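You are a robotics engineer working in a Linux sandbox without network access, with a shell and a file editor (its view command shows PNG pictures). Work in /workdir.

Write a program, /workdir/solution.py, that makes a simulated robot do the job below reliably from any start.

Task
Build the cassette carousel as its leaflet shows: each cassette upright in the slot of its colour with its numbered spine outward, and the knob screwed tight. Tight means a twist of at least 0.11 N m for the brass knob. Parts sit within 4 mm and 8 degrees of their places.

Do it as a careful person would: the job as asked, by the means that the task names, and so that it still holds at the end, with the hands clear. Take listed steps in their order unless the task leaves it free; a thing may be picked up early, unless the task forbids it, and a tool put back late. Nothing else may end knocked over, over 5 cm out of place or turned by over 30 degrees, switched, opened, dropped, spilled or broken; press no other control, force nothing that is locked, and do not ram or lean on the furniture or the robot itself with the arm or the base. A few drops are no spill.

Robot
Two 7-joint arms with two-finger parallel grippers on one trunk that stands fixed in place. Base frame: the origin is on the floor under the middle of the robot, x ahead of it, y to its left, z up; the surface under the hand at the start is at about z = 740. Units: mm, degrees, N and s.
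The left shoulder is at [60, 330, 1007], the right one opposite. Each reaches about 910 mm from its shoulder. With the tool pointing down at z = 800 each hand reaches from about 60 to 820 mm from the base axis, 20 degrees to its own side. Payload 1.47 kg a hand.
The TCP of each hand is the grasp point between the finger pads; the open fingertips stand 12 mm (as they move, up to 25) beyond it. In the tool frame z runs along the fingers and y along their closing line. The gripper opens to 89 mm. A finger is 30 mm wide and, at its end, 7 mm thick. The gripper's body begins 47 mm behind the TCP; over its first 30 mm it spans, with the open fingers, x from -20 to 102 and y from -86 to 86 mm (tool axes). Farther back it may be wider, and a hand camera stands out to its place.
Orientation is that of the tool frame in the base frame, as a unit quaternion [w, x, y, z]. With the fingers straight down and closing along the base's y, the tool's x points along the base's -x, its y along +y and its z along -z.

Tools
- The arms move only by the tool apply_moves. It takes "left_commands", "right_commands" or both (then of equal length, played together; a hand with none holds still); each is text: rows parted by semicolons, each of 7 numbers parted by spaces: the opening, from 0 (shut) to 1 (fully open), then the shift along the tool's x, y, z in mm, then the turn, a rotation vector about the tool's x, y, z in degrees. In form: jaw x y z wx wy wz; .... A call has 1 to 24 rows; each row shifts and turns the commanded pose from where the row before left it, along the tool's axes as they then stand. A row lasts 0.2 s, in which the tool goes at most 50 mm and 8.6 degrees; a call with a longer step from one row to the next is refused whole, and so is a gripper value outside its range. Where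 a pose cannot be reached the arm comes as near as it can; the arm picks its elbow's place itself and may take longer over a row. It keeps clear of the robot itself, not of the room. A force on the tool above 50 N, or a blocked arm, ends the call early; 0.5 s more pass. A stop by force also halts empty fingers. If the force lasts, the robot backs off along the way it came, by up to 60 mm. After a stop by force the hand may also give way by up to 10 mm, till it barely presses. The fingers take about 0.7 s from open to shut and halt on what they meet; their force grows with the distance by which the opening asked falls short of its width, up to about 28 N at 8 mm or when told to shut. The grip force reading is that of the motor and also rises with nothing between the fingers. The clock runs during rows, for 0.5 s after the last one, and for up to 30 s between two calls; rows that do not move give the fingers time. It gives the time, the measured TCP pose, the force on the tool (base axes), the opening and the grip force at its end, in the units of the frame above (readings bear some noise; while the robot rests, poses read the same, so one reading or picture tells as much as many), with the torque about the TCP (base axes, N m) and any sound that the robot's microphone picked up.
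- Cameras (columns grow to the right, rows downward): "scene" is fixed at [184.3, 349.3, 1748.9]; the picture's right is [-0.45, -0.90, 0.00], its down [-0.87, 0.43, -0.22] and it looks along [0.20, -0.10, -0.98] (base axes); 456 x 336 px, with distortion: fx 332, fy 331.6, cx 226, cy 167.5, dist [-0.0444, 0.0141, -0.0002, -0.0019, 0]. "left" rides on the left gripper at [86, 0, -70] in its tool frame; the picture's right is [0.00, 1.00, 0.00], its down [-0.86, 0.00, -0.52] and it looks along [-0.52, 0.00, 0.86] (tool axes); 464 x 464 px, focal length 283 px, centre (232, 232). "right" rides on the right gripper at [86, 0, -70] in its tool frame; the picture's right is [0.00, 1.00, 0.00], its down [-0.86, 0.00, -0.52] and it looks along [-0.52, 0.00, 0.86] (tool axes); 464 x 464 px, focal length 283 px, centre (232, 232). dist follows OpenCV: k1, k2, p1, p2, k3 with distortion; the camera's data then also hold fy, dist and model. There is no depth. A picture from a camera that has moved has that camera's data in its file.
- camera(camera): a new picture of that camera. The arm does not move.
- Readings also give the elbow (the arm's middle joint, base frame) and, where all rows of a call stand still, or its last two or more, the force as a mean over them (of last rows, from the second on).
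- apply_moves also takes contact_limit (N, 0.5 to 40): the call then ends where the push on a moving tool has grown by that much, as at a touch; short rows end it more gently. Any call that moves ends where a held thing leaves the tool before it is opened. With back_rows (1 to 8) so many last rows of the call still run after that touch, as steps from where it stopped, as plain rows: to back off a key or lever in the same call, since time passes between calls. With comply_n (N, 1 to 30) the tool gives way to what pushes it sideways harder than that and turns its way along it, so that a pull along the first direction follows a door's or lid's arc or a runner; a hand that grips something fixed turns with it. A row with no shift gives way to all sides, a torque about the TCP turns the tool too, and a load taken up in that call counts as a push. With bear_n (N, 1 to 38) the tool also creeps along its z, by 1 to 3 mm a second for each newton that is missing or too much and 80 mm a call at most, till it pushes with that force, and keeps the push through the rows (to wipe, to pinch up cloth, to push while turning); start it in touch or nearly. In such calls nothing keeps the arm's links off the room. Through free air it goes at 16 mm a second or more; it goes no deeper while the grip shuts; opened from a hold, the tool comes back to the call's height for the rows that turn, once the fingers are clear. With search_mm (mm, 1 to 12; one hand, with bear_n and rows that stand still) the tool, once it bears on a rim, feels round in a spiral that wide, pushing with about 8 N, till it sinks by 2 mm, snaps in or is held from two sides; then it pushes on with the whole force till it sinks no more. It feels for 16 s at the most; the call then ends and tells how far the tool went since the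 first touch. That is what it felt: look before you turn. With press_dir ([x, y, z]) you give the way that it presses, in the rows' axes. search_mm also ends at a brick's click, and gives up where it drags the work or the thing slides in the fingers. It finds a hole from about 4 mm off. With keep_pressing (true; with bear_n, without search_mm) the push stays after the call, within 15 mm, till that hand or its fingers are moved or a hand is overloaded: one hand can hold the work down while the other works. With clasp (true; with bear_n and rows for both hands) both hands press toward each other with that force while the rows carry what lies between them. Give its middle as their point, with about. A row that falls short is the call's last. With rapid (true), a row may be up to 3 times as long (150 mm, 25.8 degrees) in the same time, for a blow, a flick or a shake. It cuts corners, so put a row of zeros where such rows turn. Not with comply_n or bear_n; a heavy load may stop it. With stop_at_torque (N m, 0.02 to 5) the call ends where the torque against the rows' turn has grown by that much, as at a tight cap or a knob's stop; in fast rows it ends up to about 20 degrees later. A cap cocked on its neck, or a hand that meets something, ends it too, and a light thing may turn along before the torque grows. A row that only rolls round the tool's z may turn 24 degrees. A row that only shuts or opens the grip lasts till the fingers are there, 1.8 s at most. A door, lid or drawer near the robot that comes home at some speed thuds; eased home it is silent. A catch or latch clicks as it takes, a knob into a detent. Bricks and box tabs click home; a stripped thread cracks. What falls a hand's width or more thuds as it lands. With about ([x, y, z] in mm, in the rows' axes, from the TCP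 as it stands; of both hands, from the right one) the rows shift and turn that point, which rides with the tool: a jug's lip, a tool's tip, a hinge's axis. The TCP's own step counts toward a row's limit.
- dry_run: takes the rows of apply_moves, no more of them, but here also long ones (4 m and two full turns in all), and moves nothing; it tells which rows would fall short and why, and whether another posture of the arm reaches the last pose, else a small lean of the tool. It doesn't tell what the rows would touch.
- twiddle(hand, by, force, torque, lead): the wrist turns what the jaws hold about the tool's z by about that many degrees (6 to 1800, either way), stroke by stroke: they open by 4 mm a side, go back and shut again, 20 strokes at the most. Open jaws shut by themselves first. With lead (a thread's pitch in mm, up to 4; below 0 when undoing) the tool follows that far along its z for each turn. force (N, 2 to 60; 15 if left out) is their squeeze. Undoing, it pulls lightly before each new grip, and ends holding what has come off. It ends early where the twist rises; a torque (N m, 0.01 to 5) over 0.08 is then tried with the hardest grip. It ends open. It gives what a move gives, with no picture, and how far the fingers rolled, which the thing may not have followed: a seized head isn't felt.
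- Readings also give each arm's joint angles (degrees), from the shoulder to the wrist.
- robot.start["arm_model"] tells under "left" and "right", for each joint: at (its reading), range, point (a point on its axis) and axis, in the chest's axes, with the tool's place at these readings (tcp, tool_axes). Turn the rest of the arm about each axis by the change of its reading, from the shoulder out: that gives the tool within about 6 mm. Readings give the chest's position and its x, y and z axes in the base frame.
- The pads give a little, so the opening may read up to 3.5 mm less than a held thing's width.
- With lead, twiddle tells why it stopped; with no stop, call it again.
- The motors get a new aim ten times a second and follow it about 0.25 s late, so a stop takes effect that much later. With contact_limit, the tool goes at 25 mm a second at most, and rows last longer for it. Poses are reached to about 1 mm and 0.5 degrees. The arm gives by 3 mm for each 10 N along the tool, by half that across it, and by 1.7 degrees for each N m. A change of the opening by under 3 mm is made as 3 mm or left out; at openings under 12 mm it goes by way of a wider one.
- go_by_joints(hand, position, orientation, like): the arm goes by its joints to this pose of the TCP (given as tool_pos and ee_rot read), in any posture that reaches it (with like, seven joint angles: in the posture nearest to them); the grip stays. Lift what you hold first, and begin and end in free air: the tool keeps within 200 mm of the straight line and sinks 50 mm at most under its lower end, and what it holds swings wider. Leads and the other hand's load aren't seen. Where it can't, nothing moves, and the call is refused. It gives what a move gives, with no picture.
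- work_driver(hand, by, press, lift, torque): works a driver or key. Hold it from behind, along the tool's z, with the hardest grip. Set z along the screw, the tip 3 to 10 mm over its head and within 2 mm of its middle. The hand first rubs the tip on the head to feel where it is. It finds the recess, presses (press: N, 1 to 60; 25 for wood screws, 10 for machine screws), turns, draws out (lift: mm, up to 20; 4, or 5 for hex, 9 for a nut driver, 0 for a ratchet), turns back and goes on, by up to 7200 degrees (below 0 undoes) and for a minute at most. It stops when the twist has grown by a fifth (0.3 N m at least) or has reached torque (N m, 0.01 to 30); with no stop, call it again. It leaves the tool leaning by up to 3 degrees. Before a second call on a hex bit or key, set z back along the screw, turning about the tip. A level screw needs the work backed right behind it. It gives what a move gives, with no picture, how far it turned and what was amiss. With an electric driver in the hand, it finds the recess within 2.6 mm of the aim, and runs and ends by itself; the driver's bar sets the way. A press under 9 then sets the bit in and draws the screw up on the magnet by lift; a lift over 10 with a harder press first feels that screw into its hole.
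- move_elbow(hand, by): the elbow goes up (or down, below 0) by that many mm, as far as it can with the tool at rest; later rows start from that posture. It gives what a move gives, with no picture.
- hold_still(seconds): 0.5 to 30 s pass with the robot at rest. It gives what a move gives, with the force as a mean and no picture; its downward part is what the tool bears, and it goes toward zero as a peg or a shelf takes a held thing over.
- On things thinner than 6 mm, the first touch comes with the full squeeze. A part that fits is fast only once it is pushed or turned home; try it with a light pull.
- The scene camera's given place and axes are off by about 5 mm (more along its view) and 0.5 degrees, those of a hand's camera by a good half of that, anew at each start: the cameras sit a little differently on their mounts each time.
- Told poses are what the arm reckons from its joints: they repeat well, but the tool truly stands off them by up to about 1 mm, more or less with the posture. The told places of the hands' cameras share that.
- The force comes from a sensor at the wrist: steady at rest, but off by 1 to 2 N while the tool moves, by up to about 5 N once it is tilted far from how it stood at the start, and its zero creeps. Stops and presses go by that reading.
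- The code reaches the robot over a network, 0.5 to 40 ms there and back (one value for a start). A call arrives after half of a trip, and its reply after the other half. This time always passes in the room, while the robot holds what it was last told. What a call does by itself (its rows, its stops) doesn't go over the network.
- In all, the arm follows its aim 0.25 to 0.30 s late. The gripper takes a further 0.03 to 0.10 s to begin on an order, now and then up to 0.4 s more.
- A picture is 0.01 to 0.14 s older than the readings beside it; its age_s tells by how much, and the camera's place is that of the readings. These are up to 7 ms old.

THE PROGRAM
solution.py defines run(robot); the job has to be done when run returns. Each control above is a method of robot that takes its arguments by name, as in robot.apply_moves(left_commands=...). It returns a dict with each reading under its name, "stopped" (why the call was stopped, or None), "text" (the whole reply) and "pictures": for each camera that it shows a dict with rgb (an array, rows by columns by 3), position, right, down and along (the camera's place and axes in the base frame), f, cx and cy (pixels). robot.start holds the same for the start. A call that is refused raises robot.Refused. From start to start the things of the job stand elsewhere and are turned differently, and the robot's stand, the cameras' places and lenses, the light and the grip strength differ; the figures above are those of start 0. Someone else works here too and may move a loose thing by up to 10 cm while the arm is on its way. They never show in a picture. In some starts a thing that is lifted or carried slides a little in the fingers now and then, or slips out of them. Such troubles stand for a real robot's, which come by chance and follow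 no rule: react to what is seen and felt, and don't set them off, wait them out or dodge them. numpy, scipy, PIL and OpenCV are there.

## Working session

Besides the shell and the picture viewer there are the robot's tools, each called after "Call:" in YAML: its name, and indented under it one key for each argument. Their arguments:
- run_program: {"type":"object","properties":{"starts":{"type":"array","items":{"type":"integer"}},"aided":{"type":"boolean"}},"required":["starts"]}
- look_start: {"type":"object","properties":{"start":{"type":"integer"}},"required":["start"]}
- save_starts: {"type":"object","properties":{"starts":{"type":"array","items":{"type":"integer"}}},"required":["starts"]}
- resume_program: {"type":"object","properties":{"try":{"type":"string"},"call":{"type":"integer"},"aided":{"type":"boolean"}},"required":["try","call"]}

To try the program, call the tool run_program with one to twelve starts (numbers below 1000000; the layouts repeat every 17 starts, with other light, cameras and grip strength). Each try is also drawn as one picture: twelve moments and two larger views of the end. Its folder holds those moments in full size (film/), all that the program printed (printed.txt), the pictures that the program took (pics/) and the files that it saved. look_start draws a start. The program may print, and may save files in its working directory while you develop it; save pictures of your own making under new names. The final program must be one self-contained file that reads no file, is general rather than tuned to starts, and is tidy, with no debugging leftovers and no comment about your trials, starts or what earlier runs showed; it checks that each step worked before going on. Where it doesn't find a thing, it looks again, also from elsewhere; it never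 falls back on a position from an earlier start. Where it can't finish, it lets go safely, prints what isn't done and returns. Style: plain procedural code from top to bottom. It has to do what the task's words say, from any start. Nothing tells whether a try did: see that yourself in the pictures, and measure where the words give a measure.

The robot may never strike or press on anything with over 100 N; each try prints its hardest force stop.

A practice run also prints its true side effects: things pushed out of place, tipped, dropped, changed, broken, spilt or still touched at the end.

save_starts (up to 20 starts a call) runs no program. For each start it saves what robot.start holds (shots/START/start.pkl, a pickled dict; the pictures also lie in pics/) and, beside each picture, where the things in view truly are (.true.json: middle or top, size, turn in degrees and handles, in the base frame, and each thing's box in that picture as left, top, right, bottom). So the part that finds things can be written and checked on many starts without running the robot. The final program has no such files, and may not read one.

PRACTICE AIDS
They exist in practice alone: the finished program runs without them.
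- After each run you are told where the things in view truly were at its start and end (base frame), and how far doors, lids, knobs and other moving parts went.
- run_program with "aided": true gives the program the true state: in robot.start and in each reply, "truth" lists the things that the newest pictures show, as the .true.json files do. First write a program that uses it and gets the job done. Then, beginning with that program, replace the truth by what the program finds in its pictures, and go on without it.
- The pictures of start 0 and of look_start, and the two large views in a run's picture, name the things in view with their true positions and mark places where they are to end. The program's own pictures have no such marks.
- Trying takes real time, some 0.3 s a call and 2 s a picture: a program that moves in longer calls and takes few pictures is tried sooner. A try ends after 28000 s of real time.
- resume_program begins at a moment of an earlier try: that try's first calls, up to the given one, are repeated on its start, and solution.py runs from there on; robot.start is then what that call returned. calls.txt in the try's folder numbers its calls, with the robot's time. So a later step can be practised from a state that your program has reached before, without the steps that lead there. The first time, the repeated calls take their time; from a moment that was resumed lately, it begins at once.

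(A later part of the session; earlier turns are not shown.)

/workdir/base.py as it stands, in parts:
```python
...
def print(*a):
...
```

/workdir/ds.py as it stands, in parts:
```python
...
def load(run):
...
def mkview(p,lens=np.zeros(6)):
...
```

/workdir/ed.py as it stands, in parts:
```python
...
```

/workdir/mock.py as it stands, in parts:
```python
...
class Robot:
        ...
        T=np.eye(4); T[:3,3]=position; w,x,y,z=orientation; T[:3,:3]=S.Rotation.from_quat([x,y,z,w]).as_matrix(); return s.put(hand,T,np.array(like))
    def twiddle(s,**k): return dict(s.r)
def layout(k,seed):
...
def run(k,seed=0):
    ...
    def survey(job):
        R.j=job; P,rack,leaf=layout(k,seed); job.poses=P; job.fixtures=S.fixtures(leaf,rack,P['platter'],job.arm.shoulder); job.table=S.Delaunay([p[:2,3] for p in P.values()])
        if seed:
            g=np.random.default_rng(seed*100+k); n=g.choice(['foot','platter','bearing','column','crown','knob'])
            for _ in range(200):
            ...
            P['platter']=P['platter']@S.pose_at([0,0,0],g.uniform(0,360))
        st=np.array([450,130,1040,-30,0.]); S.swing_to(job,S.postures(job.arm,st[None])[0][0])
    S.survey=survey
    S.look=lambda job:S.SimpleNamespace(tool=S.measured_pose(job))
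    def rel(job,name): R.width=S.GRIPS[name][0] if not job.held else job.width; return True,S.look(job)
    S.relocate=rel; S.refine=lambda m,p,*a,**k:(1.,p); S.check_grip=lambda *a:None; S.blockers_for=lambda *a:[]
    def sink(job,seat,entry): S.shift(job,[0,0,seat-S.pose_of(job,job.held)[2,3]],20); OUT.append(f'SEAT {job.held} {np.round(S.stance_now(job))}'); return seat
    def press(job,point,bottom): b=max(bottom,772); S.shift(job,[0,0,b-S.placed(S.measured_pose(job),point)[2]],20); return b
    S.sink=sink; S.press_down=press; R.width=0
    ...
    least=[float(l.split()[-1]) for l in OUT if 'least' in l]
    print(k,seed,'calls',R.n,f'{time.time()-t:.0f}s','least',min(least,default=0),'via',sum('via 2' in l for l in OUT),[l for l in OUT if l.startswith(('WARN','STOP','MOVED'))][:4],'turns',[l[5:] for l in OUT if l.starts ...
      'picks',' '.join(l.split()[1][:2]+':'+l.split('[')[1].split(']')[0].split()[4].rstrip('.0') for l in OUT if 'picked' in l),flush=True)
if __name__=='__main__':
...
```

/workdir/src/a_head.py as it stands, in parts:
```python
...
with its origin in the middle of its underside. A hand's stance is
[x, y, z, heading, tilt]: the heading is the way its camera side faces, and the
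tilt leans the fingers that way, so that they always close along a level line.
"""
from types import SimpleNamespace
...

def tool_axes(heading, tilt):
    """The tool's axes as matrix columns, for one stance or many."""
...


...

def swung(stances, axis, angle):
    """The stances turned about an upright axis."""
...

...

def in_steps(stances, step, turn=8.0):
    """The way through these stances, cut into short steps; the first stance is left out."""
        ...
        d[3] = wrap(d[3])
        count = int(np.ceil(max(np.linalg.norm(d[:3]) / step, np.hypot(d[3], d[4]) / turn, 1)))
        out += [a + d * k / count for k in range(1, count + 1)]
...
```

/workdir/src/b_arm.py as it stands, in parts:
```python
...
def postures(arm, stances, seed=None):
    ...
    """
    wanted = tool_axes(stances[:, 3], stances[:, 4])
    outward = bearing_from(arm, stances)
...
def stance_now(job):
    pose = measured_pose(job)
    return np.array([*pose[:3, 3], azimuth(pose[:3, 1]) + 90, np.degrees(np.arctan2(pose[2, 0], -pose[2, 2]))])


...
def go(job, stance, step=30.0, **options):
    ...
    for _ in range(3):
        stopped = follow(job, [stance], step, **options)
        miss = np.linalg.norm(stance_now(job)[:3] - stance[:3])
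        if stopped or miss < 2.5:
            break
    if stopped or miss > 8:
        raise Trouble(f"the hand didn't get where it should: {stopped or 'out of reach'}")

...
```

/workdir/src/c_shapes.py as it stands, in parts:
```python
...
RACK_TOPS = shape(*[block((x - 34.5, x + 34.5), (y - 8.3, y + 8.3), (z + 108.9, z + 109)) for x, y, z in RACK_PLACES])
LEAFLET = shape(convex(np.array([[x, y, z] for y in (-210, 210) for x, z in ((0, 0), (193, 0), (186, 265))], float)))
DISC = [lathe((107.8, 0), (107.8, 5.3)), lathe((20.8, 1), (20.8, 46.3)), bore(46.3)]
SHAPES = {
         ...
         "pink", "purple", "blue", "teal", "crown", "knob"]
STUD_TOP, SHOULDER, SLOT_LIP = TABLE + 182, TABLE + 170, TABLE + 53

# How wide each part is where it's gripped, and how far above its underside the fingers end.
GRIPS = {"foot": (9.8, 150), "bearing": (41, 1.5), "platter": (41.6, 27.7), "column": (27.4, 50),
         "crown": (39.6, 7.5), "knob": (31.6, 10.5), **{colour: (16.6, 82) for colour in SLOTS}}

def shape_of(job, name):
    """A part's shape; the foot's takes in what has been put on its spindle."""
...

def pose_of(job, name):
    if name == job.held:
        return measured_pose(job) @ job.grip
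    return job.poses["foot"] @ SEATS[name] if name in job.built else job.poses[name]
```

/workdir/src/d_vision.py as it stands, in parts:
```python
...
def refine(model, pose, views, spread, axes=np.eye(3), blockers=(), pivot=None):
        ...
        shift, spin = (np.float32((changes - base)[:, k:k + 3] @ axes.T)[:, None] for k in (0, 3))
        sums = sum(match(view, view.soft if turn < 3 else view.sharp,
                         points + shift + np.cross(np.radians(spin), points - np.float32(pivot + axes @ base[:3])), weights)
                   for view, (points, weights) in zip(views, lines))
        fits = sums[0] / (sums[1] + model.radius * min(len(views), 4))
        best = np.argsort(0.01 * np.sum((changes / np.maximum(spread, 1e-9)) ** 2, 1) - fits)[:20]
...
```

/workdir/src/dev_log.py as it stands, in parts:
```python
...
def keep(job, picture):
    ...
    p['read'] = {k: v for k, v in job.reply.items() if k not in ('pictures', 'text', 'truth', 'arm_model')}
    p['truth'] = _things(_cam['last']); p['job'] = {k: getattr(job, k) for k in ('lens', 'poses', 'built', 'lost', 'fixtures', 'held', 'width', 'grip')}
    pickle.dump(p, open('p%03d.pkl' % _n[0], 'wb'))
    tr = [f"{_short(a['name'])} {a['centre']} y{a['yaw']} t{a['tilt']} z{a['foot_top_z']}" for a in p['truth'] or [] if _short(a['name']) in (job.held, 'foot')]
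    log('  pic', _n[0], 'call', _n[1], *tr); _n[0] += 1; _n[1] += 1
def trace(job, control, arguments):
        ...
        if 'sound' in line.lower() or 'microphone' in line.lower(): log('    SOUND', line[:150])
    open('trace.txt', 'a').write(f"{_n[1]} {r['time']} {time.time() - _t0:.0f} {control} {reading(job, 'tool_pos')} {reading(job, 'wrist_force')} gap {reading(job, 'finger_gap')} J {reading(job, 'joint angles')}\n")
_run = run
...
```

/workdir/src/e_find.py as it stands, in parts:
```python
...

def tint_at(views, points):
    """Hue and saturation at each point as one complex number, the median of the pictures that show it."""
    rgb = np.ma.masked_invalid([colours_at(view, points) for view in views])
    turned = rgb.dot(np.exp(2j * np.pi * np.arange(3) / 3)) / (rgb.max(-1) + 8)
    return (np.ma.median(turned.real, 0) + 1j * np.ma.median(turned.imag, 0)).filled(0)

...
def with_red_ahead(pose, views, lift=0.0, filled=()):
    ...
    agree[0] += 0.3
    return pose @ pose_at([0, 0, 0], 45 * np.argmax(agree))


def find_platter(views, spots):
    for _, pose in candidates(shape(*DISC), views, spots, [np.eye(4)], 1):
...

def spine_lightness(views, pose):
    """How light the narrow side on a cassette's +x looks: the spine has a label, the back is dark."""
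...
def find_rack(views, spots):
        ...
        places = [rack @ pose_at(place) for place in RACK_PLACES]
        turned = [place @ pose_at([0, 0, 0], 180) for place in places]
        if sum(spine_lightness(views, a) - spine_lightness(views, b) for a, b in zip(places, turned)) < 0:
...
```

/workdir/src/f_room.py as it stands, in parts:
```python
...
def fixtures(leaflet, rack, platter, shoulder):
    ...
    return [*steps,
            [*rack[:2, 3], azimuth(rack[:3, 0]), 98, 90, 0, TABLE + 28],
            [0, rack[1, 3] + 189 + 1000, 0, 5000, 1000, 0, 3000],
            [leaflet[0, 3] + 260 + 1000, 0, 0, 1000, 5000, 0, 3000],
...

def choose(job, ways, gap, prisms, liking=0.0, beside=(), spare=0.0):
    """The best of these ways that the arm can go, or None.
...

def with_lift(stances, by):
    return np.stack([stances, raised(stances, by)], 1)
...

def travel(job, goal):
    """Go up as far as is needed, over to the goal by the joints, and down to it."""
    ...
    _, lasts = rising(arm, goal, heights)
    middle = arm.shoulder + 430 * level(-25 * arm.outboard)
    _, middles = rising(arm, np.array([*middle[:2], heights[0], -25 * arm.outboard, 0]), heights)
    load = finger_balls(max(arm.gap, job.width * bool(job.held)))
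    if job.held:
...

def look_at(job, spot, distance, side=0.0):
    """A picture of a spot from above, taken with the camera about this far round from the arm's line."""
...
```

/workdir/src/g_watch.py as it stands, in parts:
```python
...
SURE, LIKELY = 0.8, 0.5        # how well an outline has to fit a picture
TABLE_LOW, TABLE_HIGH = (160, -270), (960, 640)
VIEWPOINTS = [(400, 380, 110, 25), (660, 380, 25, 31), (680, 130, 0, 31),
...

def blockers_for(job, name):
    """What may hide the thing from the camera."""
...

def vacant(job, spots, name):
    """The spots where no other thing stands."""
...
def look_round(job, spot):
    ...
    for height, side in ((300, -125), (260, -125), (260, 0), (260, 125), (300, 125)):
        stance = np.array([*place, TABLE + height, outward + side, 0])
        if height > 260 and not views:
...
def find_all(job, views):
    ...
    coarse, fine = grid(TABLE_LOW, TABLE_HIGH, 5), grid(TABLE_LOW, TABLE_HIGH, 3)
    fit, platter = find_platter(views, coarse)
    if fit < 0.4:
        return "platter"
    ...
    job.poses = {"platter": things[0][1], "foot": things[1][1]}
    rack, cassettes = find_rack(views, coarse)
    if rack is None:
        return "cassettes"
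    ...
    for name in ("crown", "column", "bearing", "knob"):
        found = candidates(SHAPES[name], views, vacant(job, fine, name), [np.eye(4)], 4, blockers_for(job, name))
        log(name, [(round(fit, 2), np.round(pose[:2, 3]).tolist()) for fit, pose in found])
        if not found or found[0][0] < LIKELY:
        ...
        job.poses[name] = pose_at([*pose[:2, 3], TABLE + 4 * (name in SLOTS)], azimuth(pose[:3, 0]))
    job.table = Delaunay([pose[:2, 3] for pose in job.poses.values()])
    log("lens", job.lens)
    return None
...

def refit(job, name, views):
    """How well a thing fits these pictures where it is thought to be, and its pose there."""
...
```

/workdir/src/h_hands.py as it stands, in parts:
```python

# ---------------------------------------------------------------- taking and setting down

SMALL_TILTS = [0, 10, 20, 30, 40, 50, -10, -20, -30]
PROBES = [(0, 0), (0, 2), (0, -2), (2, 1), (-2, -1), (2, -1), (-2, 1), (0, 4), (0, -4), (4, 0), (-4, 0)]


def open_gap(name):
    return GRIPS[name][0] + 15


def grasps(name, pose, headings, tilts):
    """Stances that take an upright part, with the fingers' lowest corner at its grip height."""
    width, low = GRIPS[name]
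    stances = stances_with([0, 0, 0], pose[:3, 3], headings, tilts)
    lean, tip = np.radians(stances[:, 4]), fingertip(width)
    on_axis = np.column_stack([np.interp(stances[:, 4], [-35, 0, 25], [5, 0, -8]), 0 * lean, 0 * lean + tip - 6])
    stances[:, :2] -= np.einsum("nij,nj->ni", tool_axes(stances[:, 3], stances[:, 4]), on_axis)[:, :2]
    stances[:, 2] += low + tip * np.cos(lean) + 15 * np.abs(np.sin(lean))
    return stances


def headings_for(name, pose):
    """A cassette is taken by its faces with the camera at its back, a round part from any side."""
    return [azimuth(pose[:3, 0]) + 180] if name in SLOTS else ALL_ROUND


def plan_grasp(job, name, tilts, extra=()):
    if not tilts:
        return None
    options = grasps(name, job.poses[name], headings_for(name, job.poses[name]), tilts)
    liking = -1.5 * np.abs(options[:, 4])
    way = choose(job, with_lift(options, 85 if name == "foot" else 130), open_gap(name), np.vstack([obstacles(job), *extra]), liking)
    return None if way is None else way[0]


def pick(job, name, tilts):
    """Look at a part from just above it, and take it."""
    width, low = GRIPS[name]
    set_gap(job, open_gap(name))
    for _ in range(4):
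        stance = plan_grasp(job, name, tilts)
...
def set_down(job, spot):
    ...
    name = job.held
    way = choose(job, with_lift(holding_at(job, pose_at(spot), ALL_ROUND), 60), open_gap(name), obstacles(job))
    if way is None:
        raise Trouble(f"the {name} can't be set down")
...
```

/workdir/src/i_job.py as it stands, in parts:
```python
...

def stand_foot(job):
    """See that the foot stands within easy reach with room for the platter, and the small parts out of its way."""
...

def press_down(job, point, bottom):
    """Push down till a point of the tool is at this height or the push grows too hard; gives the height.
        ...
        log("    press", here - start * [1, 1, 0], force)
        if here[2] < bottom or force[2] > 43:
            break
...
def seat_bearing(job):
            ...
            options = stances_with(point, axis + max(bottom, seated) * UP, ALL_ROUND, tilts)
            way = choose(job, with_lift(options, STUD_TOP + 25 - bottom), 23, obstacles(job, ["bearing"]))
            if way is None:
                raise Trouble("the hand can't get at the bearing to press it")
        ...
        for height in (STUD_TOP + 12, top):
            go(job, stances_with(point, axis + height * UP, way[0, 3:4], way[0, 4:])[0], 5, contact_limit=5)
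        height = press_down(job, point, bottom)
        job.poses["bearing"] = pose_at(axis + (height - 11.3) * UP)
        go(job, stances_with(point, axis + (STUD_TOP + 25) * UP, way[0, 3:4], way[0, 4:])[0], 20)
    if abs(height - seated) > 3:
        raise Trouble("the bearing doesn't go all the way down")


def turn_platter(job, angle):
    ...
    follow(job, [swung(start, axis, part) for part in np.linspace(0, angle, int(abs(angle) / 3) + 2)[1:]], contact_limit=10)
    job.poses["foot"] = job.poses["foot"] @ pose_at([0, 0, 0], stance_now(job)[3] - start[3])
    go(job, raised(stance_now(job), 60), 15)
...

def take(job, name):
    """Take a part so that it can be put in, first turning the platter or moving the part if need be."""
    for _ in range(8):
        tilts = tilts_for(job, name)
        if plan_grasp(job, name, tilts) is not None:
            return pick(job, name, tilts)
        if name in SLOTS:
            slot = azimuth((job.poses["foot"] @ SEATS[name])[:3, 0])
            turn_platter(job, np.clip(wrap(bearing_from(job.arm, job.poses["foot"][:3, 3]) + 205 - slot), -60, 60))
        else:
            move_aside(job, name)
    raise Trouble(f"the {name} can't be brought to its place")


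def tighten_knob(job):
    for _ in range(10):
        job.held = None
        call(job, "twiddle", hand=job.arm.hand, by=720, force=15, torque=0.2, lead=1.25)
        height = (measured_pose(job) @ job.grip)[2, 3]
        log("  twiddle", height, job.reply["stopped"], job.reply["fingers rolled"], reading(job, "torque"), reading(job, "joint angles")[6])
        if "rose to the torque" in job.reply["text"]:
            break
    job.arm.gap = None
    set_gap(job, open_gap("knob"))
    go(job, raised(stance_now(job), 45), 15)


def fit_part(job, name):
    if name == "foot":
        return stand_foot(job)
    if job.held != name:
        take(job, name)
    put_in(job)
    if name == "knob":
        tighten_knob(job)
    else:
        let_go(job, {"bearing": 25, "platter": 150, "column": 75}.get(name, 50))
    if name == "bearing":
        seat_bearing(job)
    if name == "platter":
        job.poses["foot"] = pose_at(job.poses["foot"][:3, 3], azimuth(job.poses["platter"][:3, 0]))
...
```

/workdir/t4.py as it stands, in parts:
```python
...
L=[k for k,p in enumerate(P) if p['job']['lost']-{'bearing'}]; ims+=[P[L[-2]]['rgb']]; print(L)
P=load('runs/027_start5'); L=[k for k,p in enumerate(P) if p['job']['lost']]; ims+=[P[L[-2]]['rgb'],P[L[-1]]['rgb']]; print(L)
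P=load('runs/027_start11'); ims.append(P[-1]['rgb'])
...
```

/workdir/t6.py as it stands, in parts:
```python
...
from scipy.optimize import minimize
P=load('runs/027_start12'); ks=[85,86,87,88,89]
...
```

```bash
cd /workdir && cp -r src src_v1 && python3 - <<'E'
from ed import *
sub('a_head.py','''[x, y, z, heading, tilt]: the heading is the way its camera side faces, and the
tilt leans the fingers that way, so that they always close along a level line.
''','''[x, y, z, heading, tilt, cant]: the heading is the way its camera side faces,
the tilt leans the fingers that way, and the cant is the slope of their closing line.
''')
between('a_head.py','def tool_axes','def swung','''def plumb(heading, cant):
    """The steepest way up between the fingers."""
    slope = np.radians(cant)[..., None]
    return UP * np.cos(slope) + level(heading + 90) * np.sin(slope)


def tool_axes(heading, tilt, cant=0.0):
    """The tool's axes as matrix columns, for one stance or many."""
    ahead, up, lean = level(heading), plumb(heading, cant), np.radians(tilt)[..., None]
    x = ahead * np.cos(lean) + up * np.sin(lean)
    z = ahead * np.sin(lean) - up * np.cos(lean)
    return np.stack([x, np.cross(z, x), z], -1)


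def tool_pose(stance):
    pose = np.eye(4)
    pose[:3, :3] = tool_axes(*stance[3:])
    pose[:3, 3] = stance[:3]
    return pose


def raised(stances, by):
    out = np.array(stances, float)
    out[..., :3] += by * plumb(out[..., 3], out[..., 5])
    return out


def stances_with(point, at, headings, tilts):
    """All stances of these headings and tilts that bring a point of the tool to a place."""
    heading, tilt = (g.ravel() for g in np.meshgrid(np.asarray(headings, float), np.asarray(tilts, float)))
    return np.column_stack([at - tool_axes(heading, tilt) @ np.asarray(point, float), heading, tilt, 0 * tilt])


''')
sub('a_head.py','np.hypot(d[3], d[4]) / turn','np.linalg.norm(d[3:]) / turn')
sub('a_head.py','''def in_steps(''','''def spun(pose, angle):
    """A pose turned about its own z."""
    return pose @ pose_at([0, 0, 0], angle)


def in_steps(''')
sub('b_arm.py','wanted = tool_axes(stances[:, 3], stances[:, 4])','wanted = tool_axes(*stances[:, 3:].T)')
sub('b_arm.py','''    return np.array([*pose[:3, 3], azimuth(pose[:3, 1]) + 90, np.degrees(np.arctan2(pose[2, 0], -pose[2, 2]))])''',
'''    return np.array([*pose[:3, 3], azimuth(pose[:3, 1]) + 90,
                     *np.degrees([np.arctan2(pose[2, 0], -pose[2, 2]), np.arcsin(pose[2, 1])])])''')
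sub('b_arm.py','''        stopped = follow(job, [stance], step, **options)
        miss =''','''        stopped = follow(job, [stance], step, **options)
        if stopped and "left the tool" in stopped:
            continue
        miss =''')
sub('b_arm.py','''        miss = np.linalg.norm(stance_now(job)[:3] - stance[:3])
        if stopped or miss < 2.5:
            break
    if stopped or miss > 8:
        raise Trouble(f"the hand didn't get where it should: {stopped or 'out of reach'}")''','''        if stopped or apart(measured_pose(job), tool_pose(stance)) < 2.5:
            break
    if stopped or apart(measured_pose(job), tool_pose(stance)) > 8:
        raise Trouble("the hand met something on its way" if stopped else "the hand can't reach that far")''')
sub('c_shapes.py','''LEAFLET = shape(''','''RACK = shape(block((-95, 95), (-94, 94), (0, 4.5)),
             *[block((x - 30, x + 30), (y + 9.4 * side, y + 15.2 * side), (0, 17.5)) for x, y, _ in RACK_PLACES for side in (-1, 1)])
LEAFLET = shape(''')
sub('c_shapes.py','''def shape_of(job, name):''','''# Where else a part can be gripped: its width there, how far that stretches to each side of its axis, and up it.
WAISTS = {"foot": [(9.8, 0, 155, 168)], "bearing": [(41, 0, 2, 9)], "platter": [(41.6, 0, 29, 44)],
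          "column": [(27.4, 0, 3, 69)], "crown": [(39.6, 0, 8, 18), (83.6, 0, 1, 5)], "knob": [(31.6, 0, 17, 25)],
          **{colour: [(16.6, 32, 3, 106), (69, 6, 3, 106)] for colour in SLOTS}}

# The leans with which a part can be let go on the table, and how far each leaves it from standing right.
RESTS = {"foot": {0: 0}, "bearing": {0: 0, 180: 0, 30: 1}, "platter": {0: 0}, "column": {0: 0, 180: 0, 90: 6},
         "crown": {0: 0, 30: 1, 60: 2, 180: 8}, "knob": {0: 0, 12: 1, 90: 6}, **{colour: {0: 0, 90: 6} for colour in SLOTS}}


def cassette_skin():
    """Points on a cassette about its middle, their normals, and how each counts the four maps of colour_maps."""
    coloured, white, dark = (1, 0, 0, -0.4), (-0.3, 0.7, 0, -0.3), (-0.5, 0, 0.7, -0.2)
    heights, rows = np.linspace(3, 106, 12), []
    for side in (-1, 1):
        for x in (-32, -22, -11, 0, 11, 22, 32):
            rows += [[x, 8.3 * side, z, 0, side, 0, *(white if abs(x) < 28 and 6 < z < 52 else coloured)] for z in heights]
            rows += [[x, y, 54.5 + 54.5 * side, 0, 0, side, *coloured] for y in (-4, 4)]
        rows += [[34.5, 3 * side, z, 1, 0, 0, *(white if 31 < z < 104 else coloured)] for z in heights]
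        rows += [[-34.5, 3 * side, z, -1, 0, 0, *dark] for z in heights]
    rows = np.float32(rows)
    return SimpleNamespace(points=rows[:, :3] - np.float32(54.5 * UP), normals=rows[:, 3:6], weights=rows[:, 6:] / 40)


SKIN = cassette_skin()


def shape_of(job, name):''')
sub('c_shapes.py','''

def pose_of(job, name):''','''

def middle_of(name, pose):
    return placed(pose, SHAPES[name].height / 2 * UP)


def pose_of(job, name):''')
sub('d_vision.py','''        sums = sum(match(view, view.soft if turn < 3 else view.sharp,
                         points + shift + np.cross(np.radians(spin), points - np.float32(pivot + axes @ base[:3])), weights)
                   for view, (points, weights) in zip(views, lines))
        fits = sums[0] / (sums[1] + model.radius * min(len(views), 4))''','''        sums = np.zeros((2, len(changes)))
        for view, (points, weights) in zip(views, lines):
            tried = points + shift + np.cross(np.radians(spin), points - np.float32(pivot + axes @ base[:3]))
            sums += match(view, view.soft if turn < 3 else view.sharp, tried, weights)
        fits = sums[0] / (sums[1] + model.radius * np.clip(len(views), 1, 4))''')
sub('e_find.py','''    turned = rgb.dot(np.exp(2j * np.pi * np.arange(3) / 3)) / (rgb.max(-1) + 8)
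''','''    turned = tints_in(rgb)
''')
sub('e_find.py','''def tint_at(views, points):
    """Hue and saturation at each point as one complex number, the median of the pictures that show it."""
''','''def tints_in(rgb):
    """Hue and saturation as one complex number."""
    return rgb.dot(np.exp(2j * np.pi * np.arange(3) / 3)) / (rgb.max(-1) + 8)


def tint_at(views, points):
    """The tint at each point, as the median of the pictures that show it."""
''')
open('src/e_find.py','a').write('''

def covered(view, things):
    """A mask of the pixels that these things, as (model, pose) pairs, take up."""
    mask = np.zeros(view.rgb.shape[:2], np.uint8)
    for model, pose in things:
        for piece in model.pieces:
            pixels = np.clip(project(view, placed(pose, piece.corners)), -2000, 2000)
            cv2.fillConvexPoly(mask, cv2.convexHull(pixels.round().astype(np.int32)), 1)
    return cv2.dilate(mask, np.ones((5, 5), np.uint8))


def colour_maps(view, tints, name, others, alike):
    """Where a picture shows this cassette's colour, where white, where dark, and where the lack of them counts.

    Other things may hide the cassette, and some of them are alike in colour.
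    """
    tint, light = tints_in(view.rgb), view.rgb.max(-1) / np.median(view.rgb.max(-1))
    nearness = {key: np.exp(-np.abs(tint - value) / 0.05) for key, value in {**tints, "grey": 0.3 * tints["table"]}.items()}
    own, grey = (nearness[key] / sum(nearness.values()) for key in (name, "grey"))
    maps = np.dstack([own * (1 - covered(view, alike)), grey * np.clip(3 * light - 1.8, 0, 1),
                      np.clip(3 - 4 * light, 0, 1) * (1 - own), 1 - 0.5 * covered(view, others)])
    return np.float32(maps * view.sharp[..., 2:])


def skin_fits(views, maps, middles, turns):
    """How well the colours of a cassette fit the pictures, for each of these middles and turns."""
    middles, turns = np.float32(middles), np.float32(turns.as_matrix())
    points = middles[:, None] + SKIN.points @ turns.transpose(0, 2, 1)
    total = np.zeros(len(middles))
    for view, colours in zip(views, maps):
        facing = np.einsum("ni,nij->nj", unit(np.float32(view.position) - middles), turns) @ SKIN.normals.T
        total += np.einsum("np,npc,pc->n", np.maximum(facing, 0) ** 0.7, sample(colours, project(view, points)), SKIN.weights)
    return total / len(views) - 0.02 * np.maximum(TABLE - points[..., 2].min(1), 0)


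def fit_cassette(views, maps, spot, blockers):
    """The fit and pose of a cassette that lies near this spot, whichever way: first by its colours, then by its edges."""
    random, found = np.random.default_rng(0), []
    flips = Rotation.from_rotvec(np.vstack([np.zeros(3), 180 * np.eye(3)]), degrees=True)
    maps = [cv2.GaussianBlur(colours, (0, 0), 2) for colours in maps]
    for _ in range(6):
        middles, turns = spot + 18 * random.standard_normal((1500, 3)), Rotation.random(1500, random)
        for spread in np.geomspace(12, 1.5, 16):
            parents = np.argsort(-skin_fits(views, maps, middles, turns))[np.arange(600) % 40]
            jolts = spread * random.standard_normal((600, 6)) * (np.arange(600) >= 40)[:, None]
            middles = middles[parents] + 0.6 * jolts[:, :3]
            turns = turns[parents] * Rotation.from_rotvec(jolts[:, 3:], degrees=True) * flips[np.maximum(np.arange(600) // 40 - 11, 0)]
        pose = pose_at(middles[0])
        pose[:3, :3] = turns[0].as_matrix()
        pose = pose @ pose_at(-54.5 * UP)
        for spread in ([3, 3, 3, 3, 3, 3], [1, 1, 1, 1, 1, 1]):
            fit, pose = refine(CASSETTE, pose, views, spread, blockers=blockers)
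        colours = skin_fits(views, maps, np.tile(placed(pose, 54.5 * UP), (4, 1)), Rotation.from_matrix(pose[:3, :3]) * flips)
        flip = np.eye(4)
        flip[:3, :3] = flips[np.argmax(colours)].as_matrix()
        found.append((fit + colours.max(), fit, pose @ pose_at(54.5 * UP) @ flip @ pose_at(-54.5 * UP)))
        log("    skin", fit, colours, placed(pose, 54.5 * UP), lean_of(found[-1][2]))
    total, fit, pose = max(found, key=lambda triple: triple[0])
    return fit * (total - fit > 0.1), pose
''')
E
./mk.sh dev_log.py; cat > t8.py <<'E'
from ds import *
import time
S.log=lambda *a: print(*[np.round(v,2) if not isinstance(v,str) else v for v in a])
ims=[]
for r,n in (('026_start1','orange'),('026_start2','purple'),('027_start12','teal'),('027_start5','pink')):
    P=load('runs/'+r); L=[k for k,p in enumerate(P) if n in p['job']['lost']]; j=P[L[-1]]['job']; job=S.SimpleNamespace(**j)
    O=[mkview(p,j['lens']) for p in P[:6]]; j0=P[10]['job']['poses']
    tints={c:S.tint_of(O,j0[c],(-28,-5,109),(28,5,109)) for c in S.SLOTS}; tints['table']=S.tint_at(O,S.grid(j0['teal'][:2,3]-[100,400],j0['teal'][:2,3]+100,20)).mean()
    print(n,{k:(round(abs(v),2),round(np.degrees(np.angle(v)))) for k,v in tints.items()})
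    V=[mkview(P[k],j['lens']) for k in (L[2],L[-2],L[-1])]
    others=[(S.SHAPES[o],S.pose_of(job,o)) for o in job.poses if o!=n]
    alike=[(S.shape(*S.trough(0),S.block((27,104),(-10,10),(3,8))),S.spun(S.pose_of(job,'platter'),45*S.SLOTS.index(n)))]
    t=time.time(); maps=[S.colour_maps(v,tints,n,others,alike) for v in V]
    tr=truth(P[L[-1]])[n]
    fit,pose=S.fit_cassette(V,maps,np.array(tr['centre'])+[12,-15,10],[o for o in others if np.linalg.norm(o[1][:2,3]-tr['centre'][:2])<200])
    print(fit,tr['centre'],tr['tilt'],pose[:3,:3].round(1).tolist(),time.time()-t)
    ims+=[draw(V[1],[(S.CASSETTE,pose)],1),(np.clip(maps[1][...,:3],0,1)*255).astype(np.uint8)]
show(ims,4)
E
python3 t8.py
```

```text
orange {'red': (np.float64(0.71), 2), 'orange': (np.float64(0.57), 29), 'yellow': (np.float64(0.68), 51), 'green': (np.float64(0.32), 129), 'teal': (np.float64(0.77), -180), 'blue': (np.float64(0.59), -139), 'purple': (np.float64(0.44), -90), 'pink': (np.float64(0.25), -16), 'table': (np.float64(0.25), 32)}
    skin 1.51 [ 0.45 -0.22 -0.18  0.47] [570.8  276.63 749.66] 89.53
    skin 1.51 [ 0.46 -0.18 -0.22  0.45] [570.8  276.63 749.58] 89.5
    skin 1.51 [ 0.45 -0.22 -0.18  0.47] [570.81 276.63 749.63] 89.62
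    skin 1.51 [ 0.45 -0.22 -0.18  0.47] [570.81 276.64 749.67] 89.59
    skin 1.51 [ 0.45 -0.22 -0.18  0.47] [570.82 276.63 749.65] 89.61
    skin 1.51 [ 0.45 -0.22 -0.18  0.46] [570.81 276.63 749.61] 89.56
1.5076827361427045 [571.0, 277.0, 750.0] 90 [[1.0, -0.0, -0.0], [-0.0, 0.0, -1.0], [0.0, 1.0, 0.0]] 2.790419101715088
purple {'red': (np.float64(0.62), 2), 'orange': (np.float64(0.75), 26), 'yellow': (np.float64(0.58), 50), 'green': (np.float64(0.48), 128), 'teal': (np.float64(0.65), -178), 'blue': (np.float64(0.52), -137), 'purple': (np.float64(0.46), -91), 'pink': (np.float64(0.36), -17), 'table': (np.float64(0.23), 33)}
    skin 1.25 [ 0.56 -0.05 -0.06  0.54] [866.18 378.8  748.8 ] 90.17
    skin 1.25 [ 0.55 -0.05 -0.06  0.54] [866.16 378.78 748.83] 90.18
    skin 1.25 [ 0.56 -0.05 -0.06  0.54] [866.16 378.8  748.82] 90.18
    skin 1.25 [ 0.56 -0.05 -0.06  0.54] [866.16 378.8  748.83] 90.19
    skin 1.25 [ 0.56 -0.05 -0.06  0.54] [866.16 378.79 748.83] 90.19
    skin 1.25 [ 0.55 -0.05 -0.06  0.54] [866.17 378.78 748.89] 90.24
1.2476024643483454 [867.0, 379.0, 748.0] 90 [[0.3, -0.0, -0.9], [-0.9, 0.0, -0.3], [0.0, 1.0, -0.0]] 2.6157097816467285Traceback (most recent call last):
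  File "/workdir/t8.py", line 8, in <module>
    tints={c:S.tint_of(O,j0[c],(-28,-5,109),(28,5,109)) for c in S.SLOTS}; tints['table']=S.tint_at(O,S.grid(j0['teal'][:2,3]-[100,400],j0['teal'][:2,3]+100,20)).mean()
                         ~~^^^
KeyError: 'red'
```

View /workdir/v/m.png

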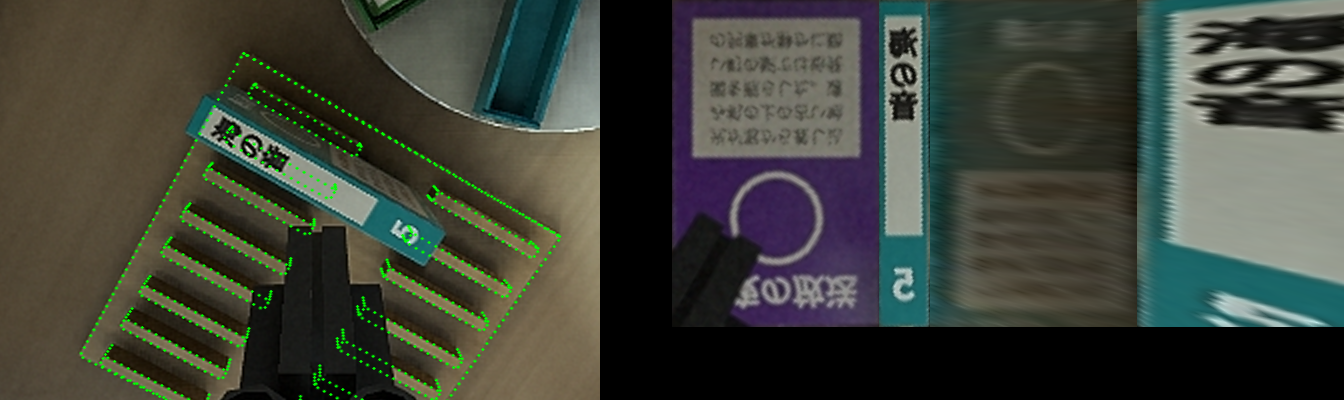

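```bash
cd /workdir && sed -i "s/j0=P\[10\]\['job'\]\['poses'\]/j0=[p for p in P if 'knob' in p['job']['poses']][0]['job']['poses']/; s/^    print(n,{k.*$//" t8.py && python3 t8.py | tail -14; grep -v pic runs/027_start12/log.txt | head -12 | cut -c1-150; grep -c "^rack" runs/02[67]*/log.txt | grep -v ":1$"
```

```text
    skin 0.46 [ 0.04 -0.04 -0.3  -0.22] [730.26 341.7  780.31] 84.81
    skin 0.51 [ 0.01 -0.04 -0.31 -0.27] [739.44 340.63 774.75] 91.64
    skin 0.52 [-0.03 -0.1  -0.35 -0.28] [729.22 340.37 778.11] 83.39
    skin 0.52 [ 0.01 -0.05 -0.32 -0.25] [728.05 340.5  776.01] 88.91
    skin 0.5 [ 0.01 -0.03 -0.3  -0.26] [739.79 341.3  776.29] 93.52
    skin 0.53 [-0.02 -0.09 -0.35 -0.28] [727.53 340.35 776.51] 85.68
0.0 [738.0, 356.0, 778.0] 90 [[-0.0, 0.0, -1.0], [-0.0, -1.0, -0.0], [-1.0, 0.0, 0.0]] 2.7979371547698975
    skin 1.11 [ 0.43 -0.08 -0.05  0.47] [666.36 354.11 778.38] 63.02
    skin 1.09 [ 0.42 -0.09 -0.06  0.46] [666.78 354.37 780.99] 61.28
    skin 1.09 [ 0.42 -0.09 -0.06  0.46] [666.8  354.37 781.05] 61.24
    skin 1.1 [ 0.43 -0.09 -0.06  0.46] [666.78 354.36 780.98] 61.32
    skin 1.1 [ 0.42 -0.09 -0.06  0.46] [666.76 354.36 780.89] 61.29
    skin 1.1 [ 0.45 -0.04 -0.06  0.42] [665.83 351.98 773.03] 61.72
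1.114240879773139 [668.0, 356.0, 784.0] 61 [[1.0, -0.1, -0.0], [0.0, 0.5, -0.9], [0.1, 0.9, 0.5]] 2.585986614227295
rack 1258 0.25 [19.5 48.7 16.8 30.   1.1 59.1 64.4 23.2] [1.8, 1.0, 1.0, 1.0, 1.5, 0.6, 0.5, 1.0]
rack 1258 0.24 [75.4 49.4 66.8 61.7 19.5  0.1 22.3 17.1] [1.7, 1.7, 1.0, 1.0, 0.7, 1.2, 0.5, 0.5]
rack 1258 0.2 [76.3  0.6 73.5 61.6 50.6 21.2 16.  22.6] [1.6, 1.5, 0.5, 1.0, 1.0, 1.0, 1.0, 1.0]
rack 1516 1.27 [ 1.9  5.2  7.1  1.4  2.9  0.7  5.9 11.1] [1.2, 1.0, 1.0, 1.0, 1.1, 1.3, 1.3, 1.4]
leaflet 0.79 [918.5 249.5 740. ] 0.91
crown [(1.29, [532.0, 16.0]), (0.26, [590.0, 265.0]), (0.19, [235.0, 21.0]), (0.17, [554.0, 170.0])]
column [(1.21, [513.0, 349.0]), (0.57, [874.0, 609.0]), (0.44, [936.0, 18.0]), (0.25, [597.0, 263.0])]
bearing [(1.09, [590.0, 264.0]), (0.34, [551.0, 163.0]), (0.3, [683.0, 542.0]), (0.18, [235.0, -89.0])]
knob [(1.03, [551.0, 171.0]), (0.24, [303.0, -15.0]), (0.16, [716.0, 530.0]), (0.07, [632.0, 532.0])]
lens [-1.2 -1.1 -3.3  0.1 -0.1  0.1]
== foot 90.3
foot [723.5 191.5 740. ] spare -9.6 48.6 677.6 65.6
runs/027_start12/log.txt:4
runs/027_start14/log.txt:2
runs/027_start6/log.txt:4
```

View /workdir/v/m.png

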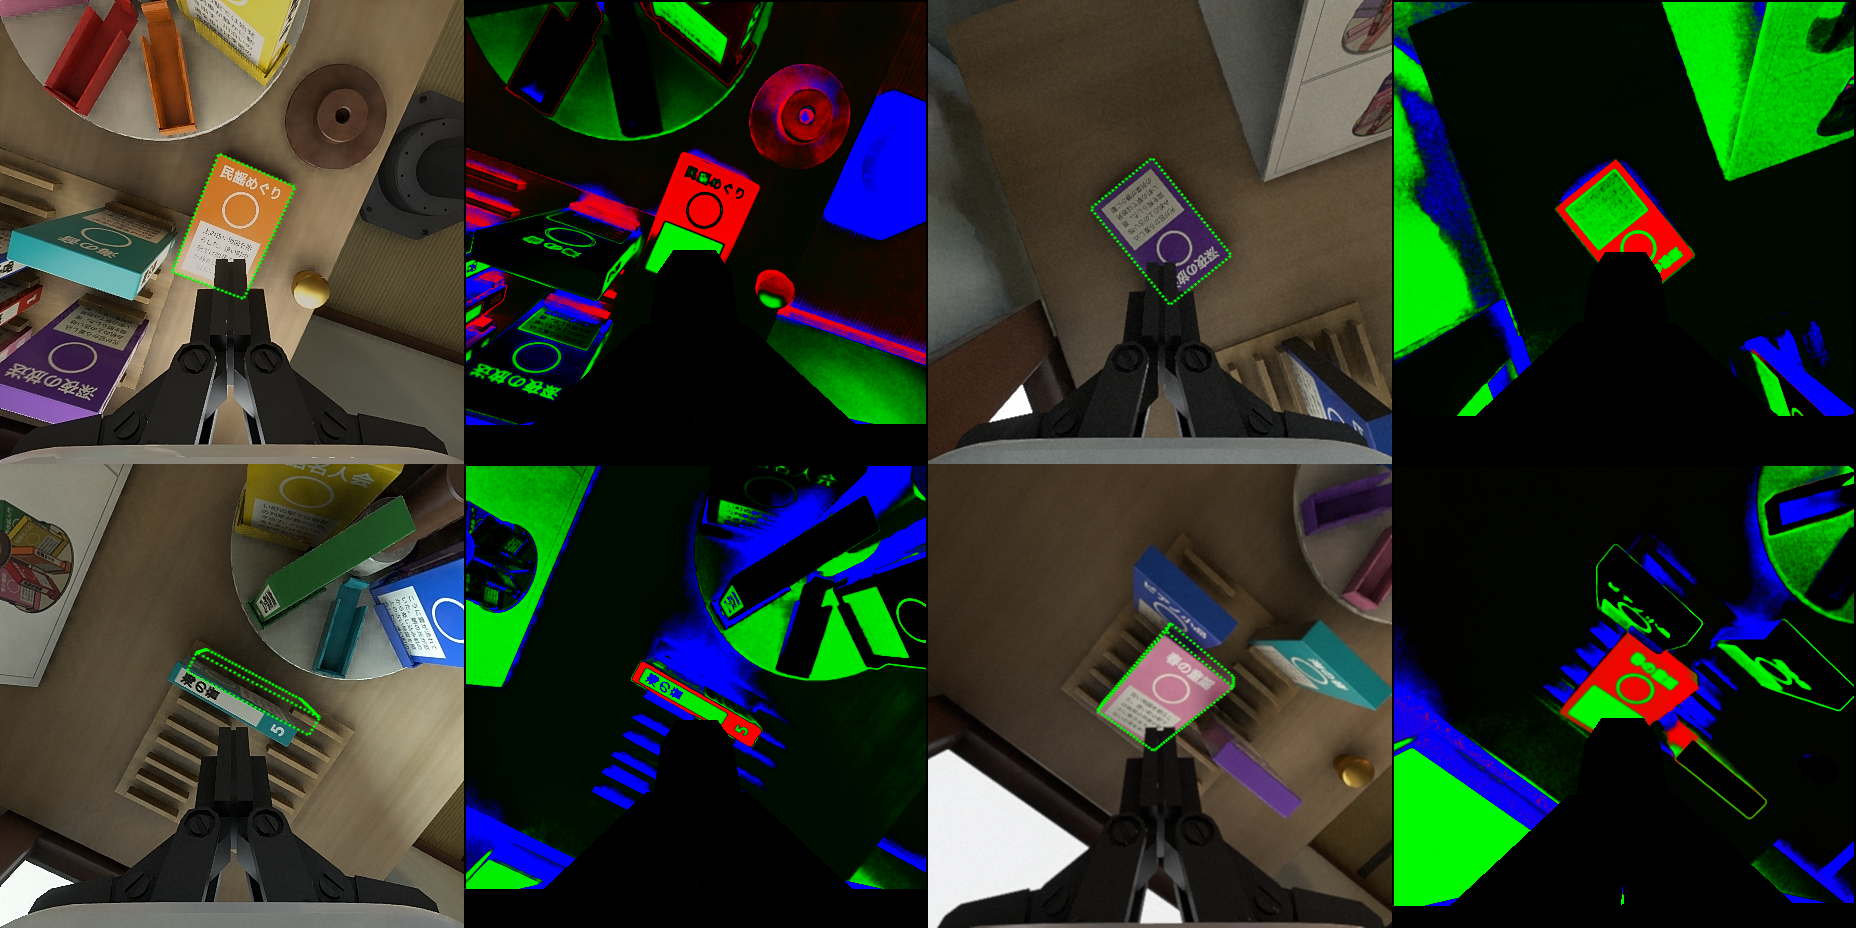

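```bash
cd /workdir && python3 - <<'E'
from ed import *
sub('c_shapes.py','''    coloured, white, dark = (1, 0, 0, -0.4), (-0.3, 0.7, 0, -0.3), (-0.5, 0, 0.7, -0.2)''','''    coloured, white, label, dark = (1, 0, 0, -0.3), (-0.3, 0.6, 0, -0.25), (0.3, 1, 0, -0.3), (-0.6, -0.6, 0.3, -0.2)''')
sub('c_shapes.py','*(white if 31 < z < 104 else coloured)]','*(label if 31 < z < 104 else coloured)]')
sub('e_find.py','np.maximum(facing, 0) ** 0.7,','np.maximum(facing - 0.15, 0) ** 0.7,')
sub('e_find.py','for _ in range(6):\n        middles','for _ in range(5):\n        middles')
sub('e_find.py','''    return fit * (total - fit > 0.1), pose''','''    return fit * (total - fit > 0.05), pose''')
sub('e_find.py','''    return pose @ pose_at([0, 0, 0], 45 * np.argmax(agree))''','''    return spun(pose, 45 * np.argmax(agree))''')
sub('e_find.py','''turned = [place @ pose_at([0, 0, 0], 180) for place in places]''','''turned = [spun(place, 180) for place in places]''')
between('e_find.py','def find_platter','def spine_lightness','''def turned_to_fit(model, pose, views, blockers=(), lift=0.0, filled=()):
    """The fit and pose of something with the platter's slots on it, once its axis is known."""
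    turns = [pose_at(-pose[:3, 3]) @ spun(pose, yaw) for yaw in range(0, 45, 2)]
    best = turns[scan(model, views, pose[None, :3, 3], turns).argmax()]
    fit, pose = refine(model, pose_at(pose[:3, 3]) @ best, views, [2, 2, 0, 0, 0, 2], pose[:3, :3], blockers)
    return fit, with_red_ahead(pose, views, lift, filled)


''')
open('src/e_find.py','a').write('''

def lying(model, leans, step):
    """Poses of a round part with these leans, toward every side, its middle over the origin and its lowest point at zero."""
    poses = []
    for lean in leans:
        pose = pose_at([0, 0, 0], 0, lean) @ pose_at(-model.height / 2 * UP)
        pose = pose_at(-placed(pose, model.corners)[:, 2].min() * UP) @ pose
        poses += [pose_at([0, 0, 0], yaw) @ pose for yaw in range(0, 360 if lean % 180 else 1, step)]
    return poses


def fit_round(model, leans, views, spot, blockers):
    """The fit and pose of a round part that lies near this spot, whichever way; standing on the table is the likeliest."""
    around = grid(spot[:2] - 12, spot[:2] + 13, 3, 0)
    fit, pose = (candidates(model, views, around + TABLE * UP, [np.eye(4)], 1, blockers) or [(0, pose_at(spot))])[0]
    found = [(fit + 0.08, fit, pose)]
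    for lean in leans:
        poses = lying(model, [lean], 12)
        floor = spot[2] - placed(poses[0], model.height / 2 * UP)[2]
        spots = np.vstack([around + z * UP for z in np.arange(max(floor - 15, TABLE), max(floor + 16, TABLE + 4), 3)])
        fits = scan(model, views, spots, poses)
        place, k = np.unravel_index(fits.argmax(), fits.shape)
        pose = pose_at(spots[place]) @ poses[k]
        for spread in ([2, 2, 2, 6, 6, 0], [1, 1, 1, 2, 2, 0]):
            fit, pose = refine(model, pose, views, spread, pose[:3, :3], blockers)
        found.append((fit - 0.1 * max(TABLE - 1.5 - placed(pose, model.corners)[:, 2].min(), 0), fit, pose))
    log("    round", [(round(fit, 2), round(lean_of(pose))) for _, fit, pose in found])
    return max(found, key=lambda triple: triple[0])[1:]
''')

# ---- room
sub('f_room.py','''            [*rack[:2, 3], azimuth(rack[:3, 0]), 98, 90, 0, TABLE + 28],
''','''            *prisms_of(RACK, rack),
''')
between('f_room.py','def choose','def with_lift','''def rate(job, ways, gap, prisms, beside=(), spare=0.0):
    """How well the arm can go each of these ways; minus infinity where it can't.

    A way is a few stances. It must keep clear of the prisms throughout, and at
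    its first stance also of those beside it, with some mm and degrees to spare.
    """
    worth, least = np.zeros(len(ways)), np.full(len(ways), 15.0)
    left, joints = np.arange(len(ways)), None
    for k in range(ways.shape[1]):
        if not len(left):
            break
        joints, room = postures(job.arm, ways[left, k], joints)
        chain, around = links(job.arm, joints), np.vstack([prisms, TABLE_TOP, *(beside if k == 0 else ())])
        fingers = clearance(on_tool(chain, finger_balls(gap)), around)
        body = clearance(arm_balls(chain, gap), around)
        least[left] = np.minimum(least[left], room)
        worth[left] -= 10 * crowding(fingers, 8) + 25 * crowding(body, 25)
        worth[left] -= 0.04 * np.abs(joints - reading(job, "joint angles")).max(1) * (k == 0)
        able = (room > spare) & (fingers.min(1) > 0) & (body.min(1) > 3 + spare / 2)
        worth[left[~able]] = -np.inf
        left, joints = left[able], joints[able]
    return worth + least


def choose(job, ways, gap, prisms, liking=0.0, **options):
    """The best of these ways that the arm can go, or None."""
    worth = rate(job, ways, gap, prisms, **options) + liking
    return ways[np.argmax(worth)] if np.isfinite(worth).any() else None


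''')
sub('f_room.py','''def travel(job, goal):''','''def home(arm, height):
    """A stance from which the arm gets anywhere on its side of the table."""
    heading = -25 * arm.outboard
    return np.array([*(arm.shoulder + 430 * level(heading))[:2], height, heading, 0, 0])


def travel(job, goal):''')
sub('f_room.py','''    middle = arm.shoulder + 430 * level(-25 * arm.outboard)
    _, middles = rising(arm, np.array([*middle[:2], heights[0], -25 * arm.outboard, 0]), heights)
''','''    _, middles = rising(arm, home(arm, heights[0]), heights)
''')
between('f_room.py','def look_at',None,'''def withdraw(job):
    """Take the hand straight up, then to where it is clear of everything."""
    now = stance_now(job)
    go(job, rising(job.arm, now, np.arange(now[2], max(now[2], TABLE + 280) + 1, 10), reading(job, "joint angles"))[0][-1], 20)
    travel(job, home(job.arm, TABLE + 340))


def look_at(job, spot, distance, sides, tilt=25):
    """Pictures of a spot, taken with the camera about so far round from the arm's line and the hand about so tilted."""
    options, views = stances_with(CAMERA + distance * SIGHT, spot, ALL_ROUND, range(-20, 60, 10)), []
    for side in sides:
        off = np.abs(wrap(options[:, 3] - bearing_from(job.arm, spot) - side))
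        way = choose(job, options[:, None], job.arm.gap, obstacles(job), -0.5 * off - 0.8 * np.abs(options[:, 4] - tilt), spare=3)
        if way is not None:
            travel(job, way[0])
            views.append(look(job))
    return views
''')

# ---- watch
between('g_watch.py','def blockers_for','def vacant','''def others_than(job, name):
    """The other things whose places are known, as (model, pose) pairs."""
    own = {name, *(set(job.built) - set(SLOTS) if name == "foot" else ())}
    return [(SHAPES[other], pose_of(job, other)) for other in job.poses if other not in own | job.lost]


def blockers_for(job, name, spot=None):
    """What may hide the thing from the camera, where it is or at this spot."""
    here = pose_of(job, name)[:2, 3] if spot is None else spot[:2]
    return [(model, pose) for model, pose in others_than(job, name) if np.linalg.norm(pose[:2, 3] - here) < 130 + model.radius]


''')
sub('g_watch.py','''stance = np.array([*place, TABLE + height, outward + side, 0])''','''stance = np.array([*place, TABLE + height, outward + side, 0, 0])''')
sub('g_watch.py','''    fit, platter = find_platter(views, coarse)
    if fit < 0.4:''','''    found = candidates(shape(*DISC), views, coarse, [np.eye(4)], 1)
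    fit, platter = turned_to_fit(SHAPES["platter"], found[0][1], views) if found else (0, None)
    if fit < 0.4:''')
sub('g_watch.py','''    rack, cassettes = find_rack(views, coarse)
''','''    rack, cassettes = find_rack(views, coarse[np.linalg.norm(coarse - platter[:3, 3], axis=1) > 200])
''')
sub('g_watch.py','[np.eye(4)], 4, blockers_for(job, name))\n        log(name','[np.eye(4)], 4, others_than(job, name))\n        log(name')
sub('g_watch.py','''    job.table = Delaunay([pose[:2, 3] for pose in job.poses.values()])
''','''    job.table = Delaunay(np.vstack([placed(pose, SHAPES[name].corners[::7])[:, :2] for name, pose in job.poses.items()]))
    job.tints = {colour: tint_of(views, job.poses[colour], (-28, -5, 109), (28, 5, 109)) for colour in SLOTS}
    job.tints["table"] = tint_at(views, free_spots(job, "knob", 20)).mean()
''')
between('g_watch.py','def refit',None,'''def stands(pose):
    return lean_of(pose) < 3


def slotted(job, name):
    return name == "platter" or name == "foot" and "platter" in job.built


def refit(job, name, views):
    """How well a thing fits these pictures where it is thought to be, and its pose there."""
    turns = name in SLOTS or slotted(job, name) or not stands(job.poses[name])
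    return refine(shape_of(job, name), job.poses[name], views, [2, 2, 0, 0, 0, 2 * turns], blockers=blockers_for(job, name))


def has_colour(views, name, pose):
    tint = tint_of(views, pose, (-28, -5, 109), (28, 5, 109))
    return abs(wrap(np.degrees(np.angle(tint)) - HUES[SLOTS.index(name)])) < 14


def seek(job, name, views, reach):
    """The best fit and pose of a thing that stands on the table within this reach of where it was."""
    was, model, blockers = job.poses[name], shape_of(job, name), blockers_for(job, name)
    spots = grid(was[:2, 3] - reach, was[:2, 3] + reach, 3)
    if name in SLOTS:
        turns = [pose_at([0, 0, z], azimuth(was[:3, 0]) + yaw) for yaw in range(-80, 90, 10) for z in (0, 4)]
        found = [pair for pair in candidates(CASSETTE_TOP, views, spots, turns, 10, blockers) if has_colour(views, name, pair[1])]
    elif slotted(job, name):
        lift = SEATS["platter"][2, 3] * (name == "foot")
        disc = shape(*[moved_piece(piece, pose_at(lift * UP)) for piece in DISC])
        found = [turned_to_fit(model, pose_at(pose[:3, 3], azimuth(was[:3, 0]) - 22), views, blockers, lift, job.built)
                 for _, pose in candidates(disc, views, vacant(job, spots, name), [np.eye(4)], 2, blockers)]
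    else:
        found = candidates(model, views, vacant(job, spots, name), [np.eye(4)], 4, blockers)
    return max(found, key=lambda pair: pair[0], default=(0, was))


def best_guess(job, name, views, reach):
    """A thing's fit and pose where it was, or wherever it has been pushed to."""
    fit, pose = refit(job, name, views)
    if fit < SURE and stands(pose):
        return max((fit + 0.05, pose), seek(job, name, views, reach), key=lambda pair: pair[0])
    return fit, pose


def relocate(job, name):
    """Look at a thing till it is seen at rest. Tells whether it is still where it was, and gives the last picture."""
    was, stance = job.poses[name], stance_now(job)
    for _ in range(6):
        last, view = job.poses[name], look(job)
        fit, pose = best_guess(job, name, [view], 130)
        log("  relocate", name, fit, pose[:3, 3], azimuth(pose[:3, 0]), "moved", (pose - last)[:2, 3])
        if fit < LIKELY:
            fit, pose = best_guess(job, name, look_at(job, last[:3, 3], 340, (-70, 70)), 170)
            log("  seek", name, fit, pose[:3, 3])
            if fit < LIKELY:
                raise Trouble(f"the {name} isn't where it was")
            if apart(pose, was) >= 8:
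                job.poses[name] = pose
                return False, view
            travel(job, stance)
        job.poses[name] = pose
        if apart(pose, last) < 3:
            return apart(pose, was) < 8, view
    raise Trouble(f"the {name} doesn't come to rest")


def check_grip(job, view):
    """Follow the held part if it has slid or swung between the fingers, and tell whether it is seen there.

    Only its edges along the closing line show that.
    """
    model, pose, blockers = SHAPES[job.held], view.tool @ job.grip, blockers_for(job, job.held)
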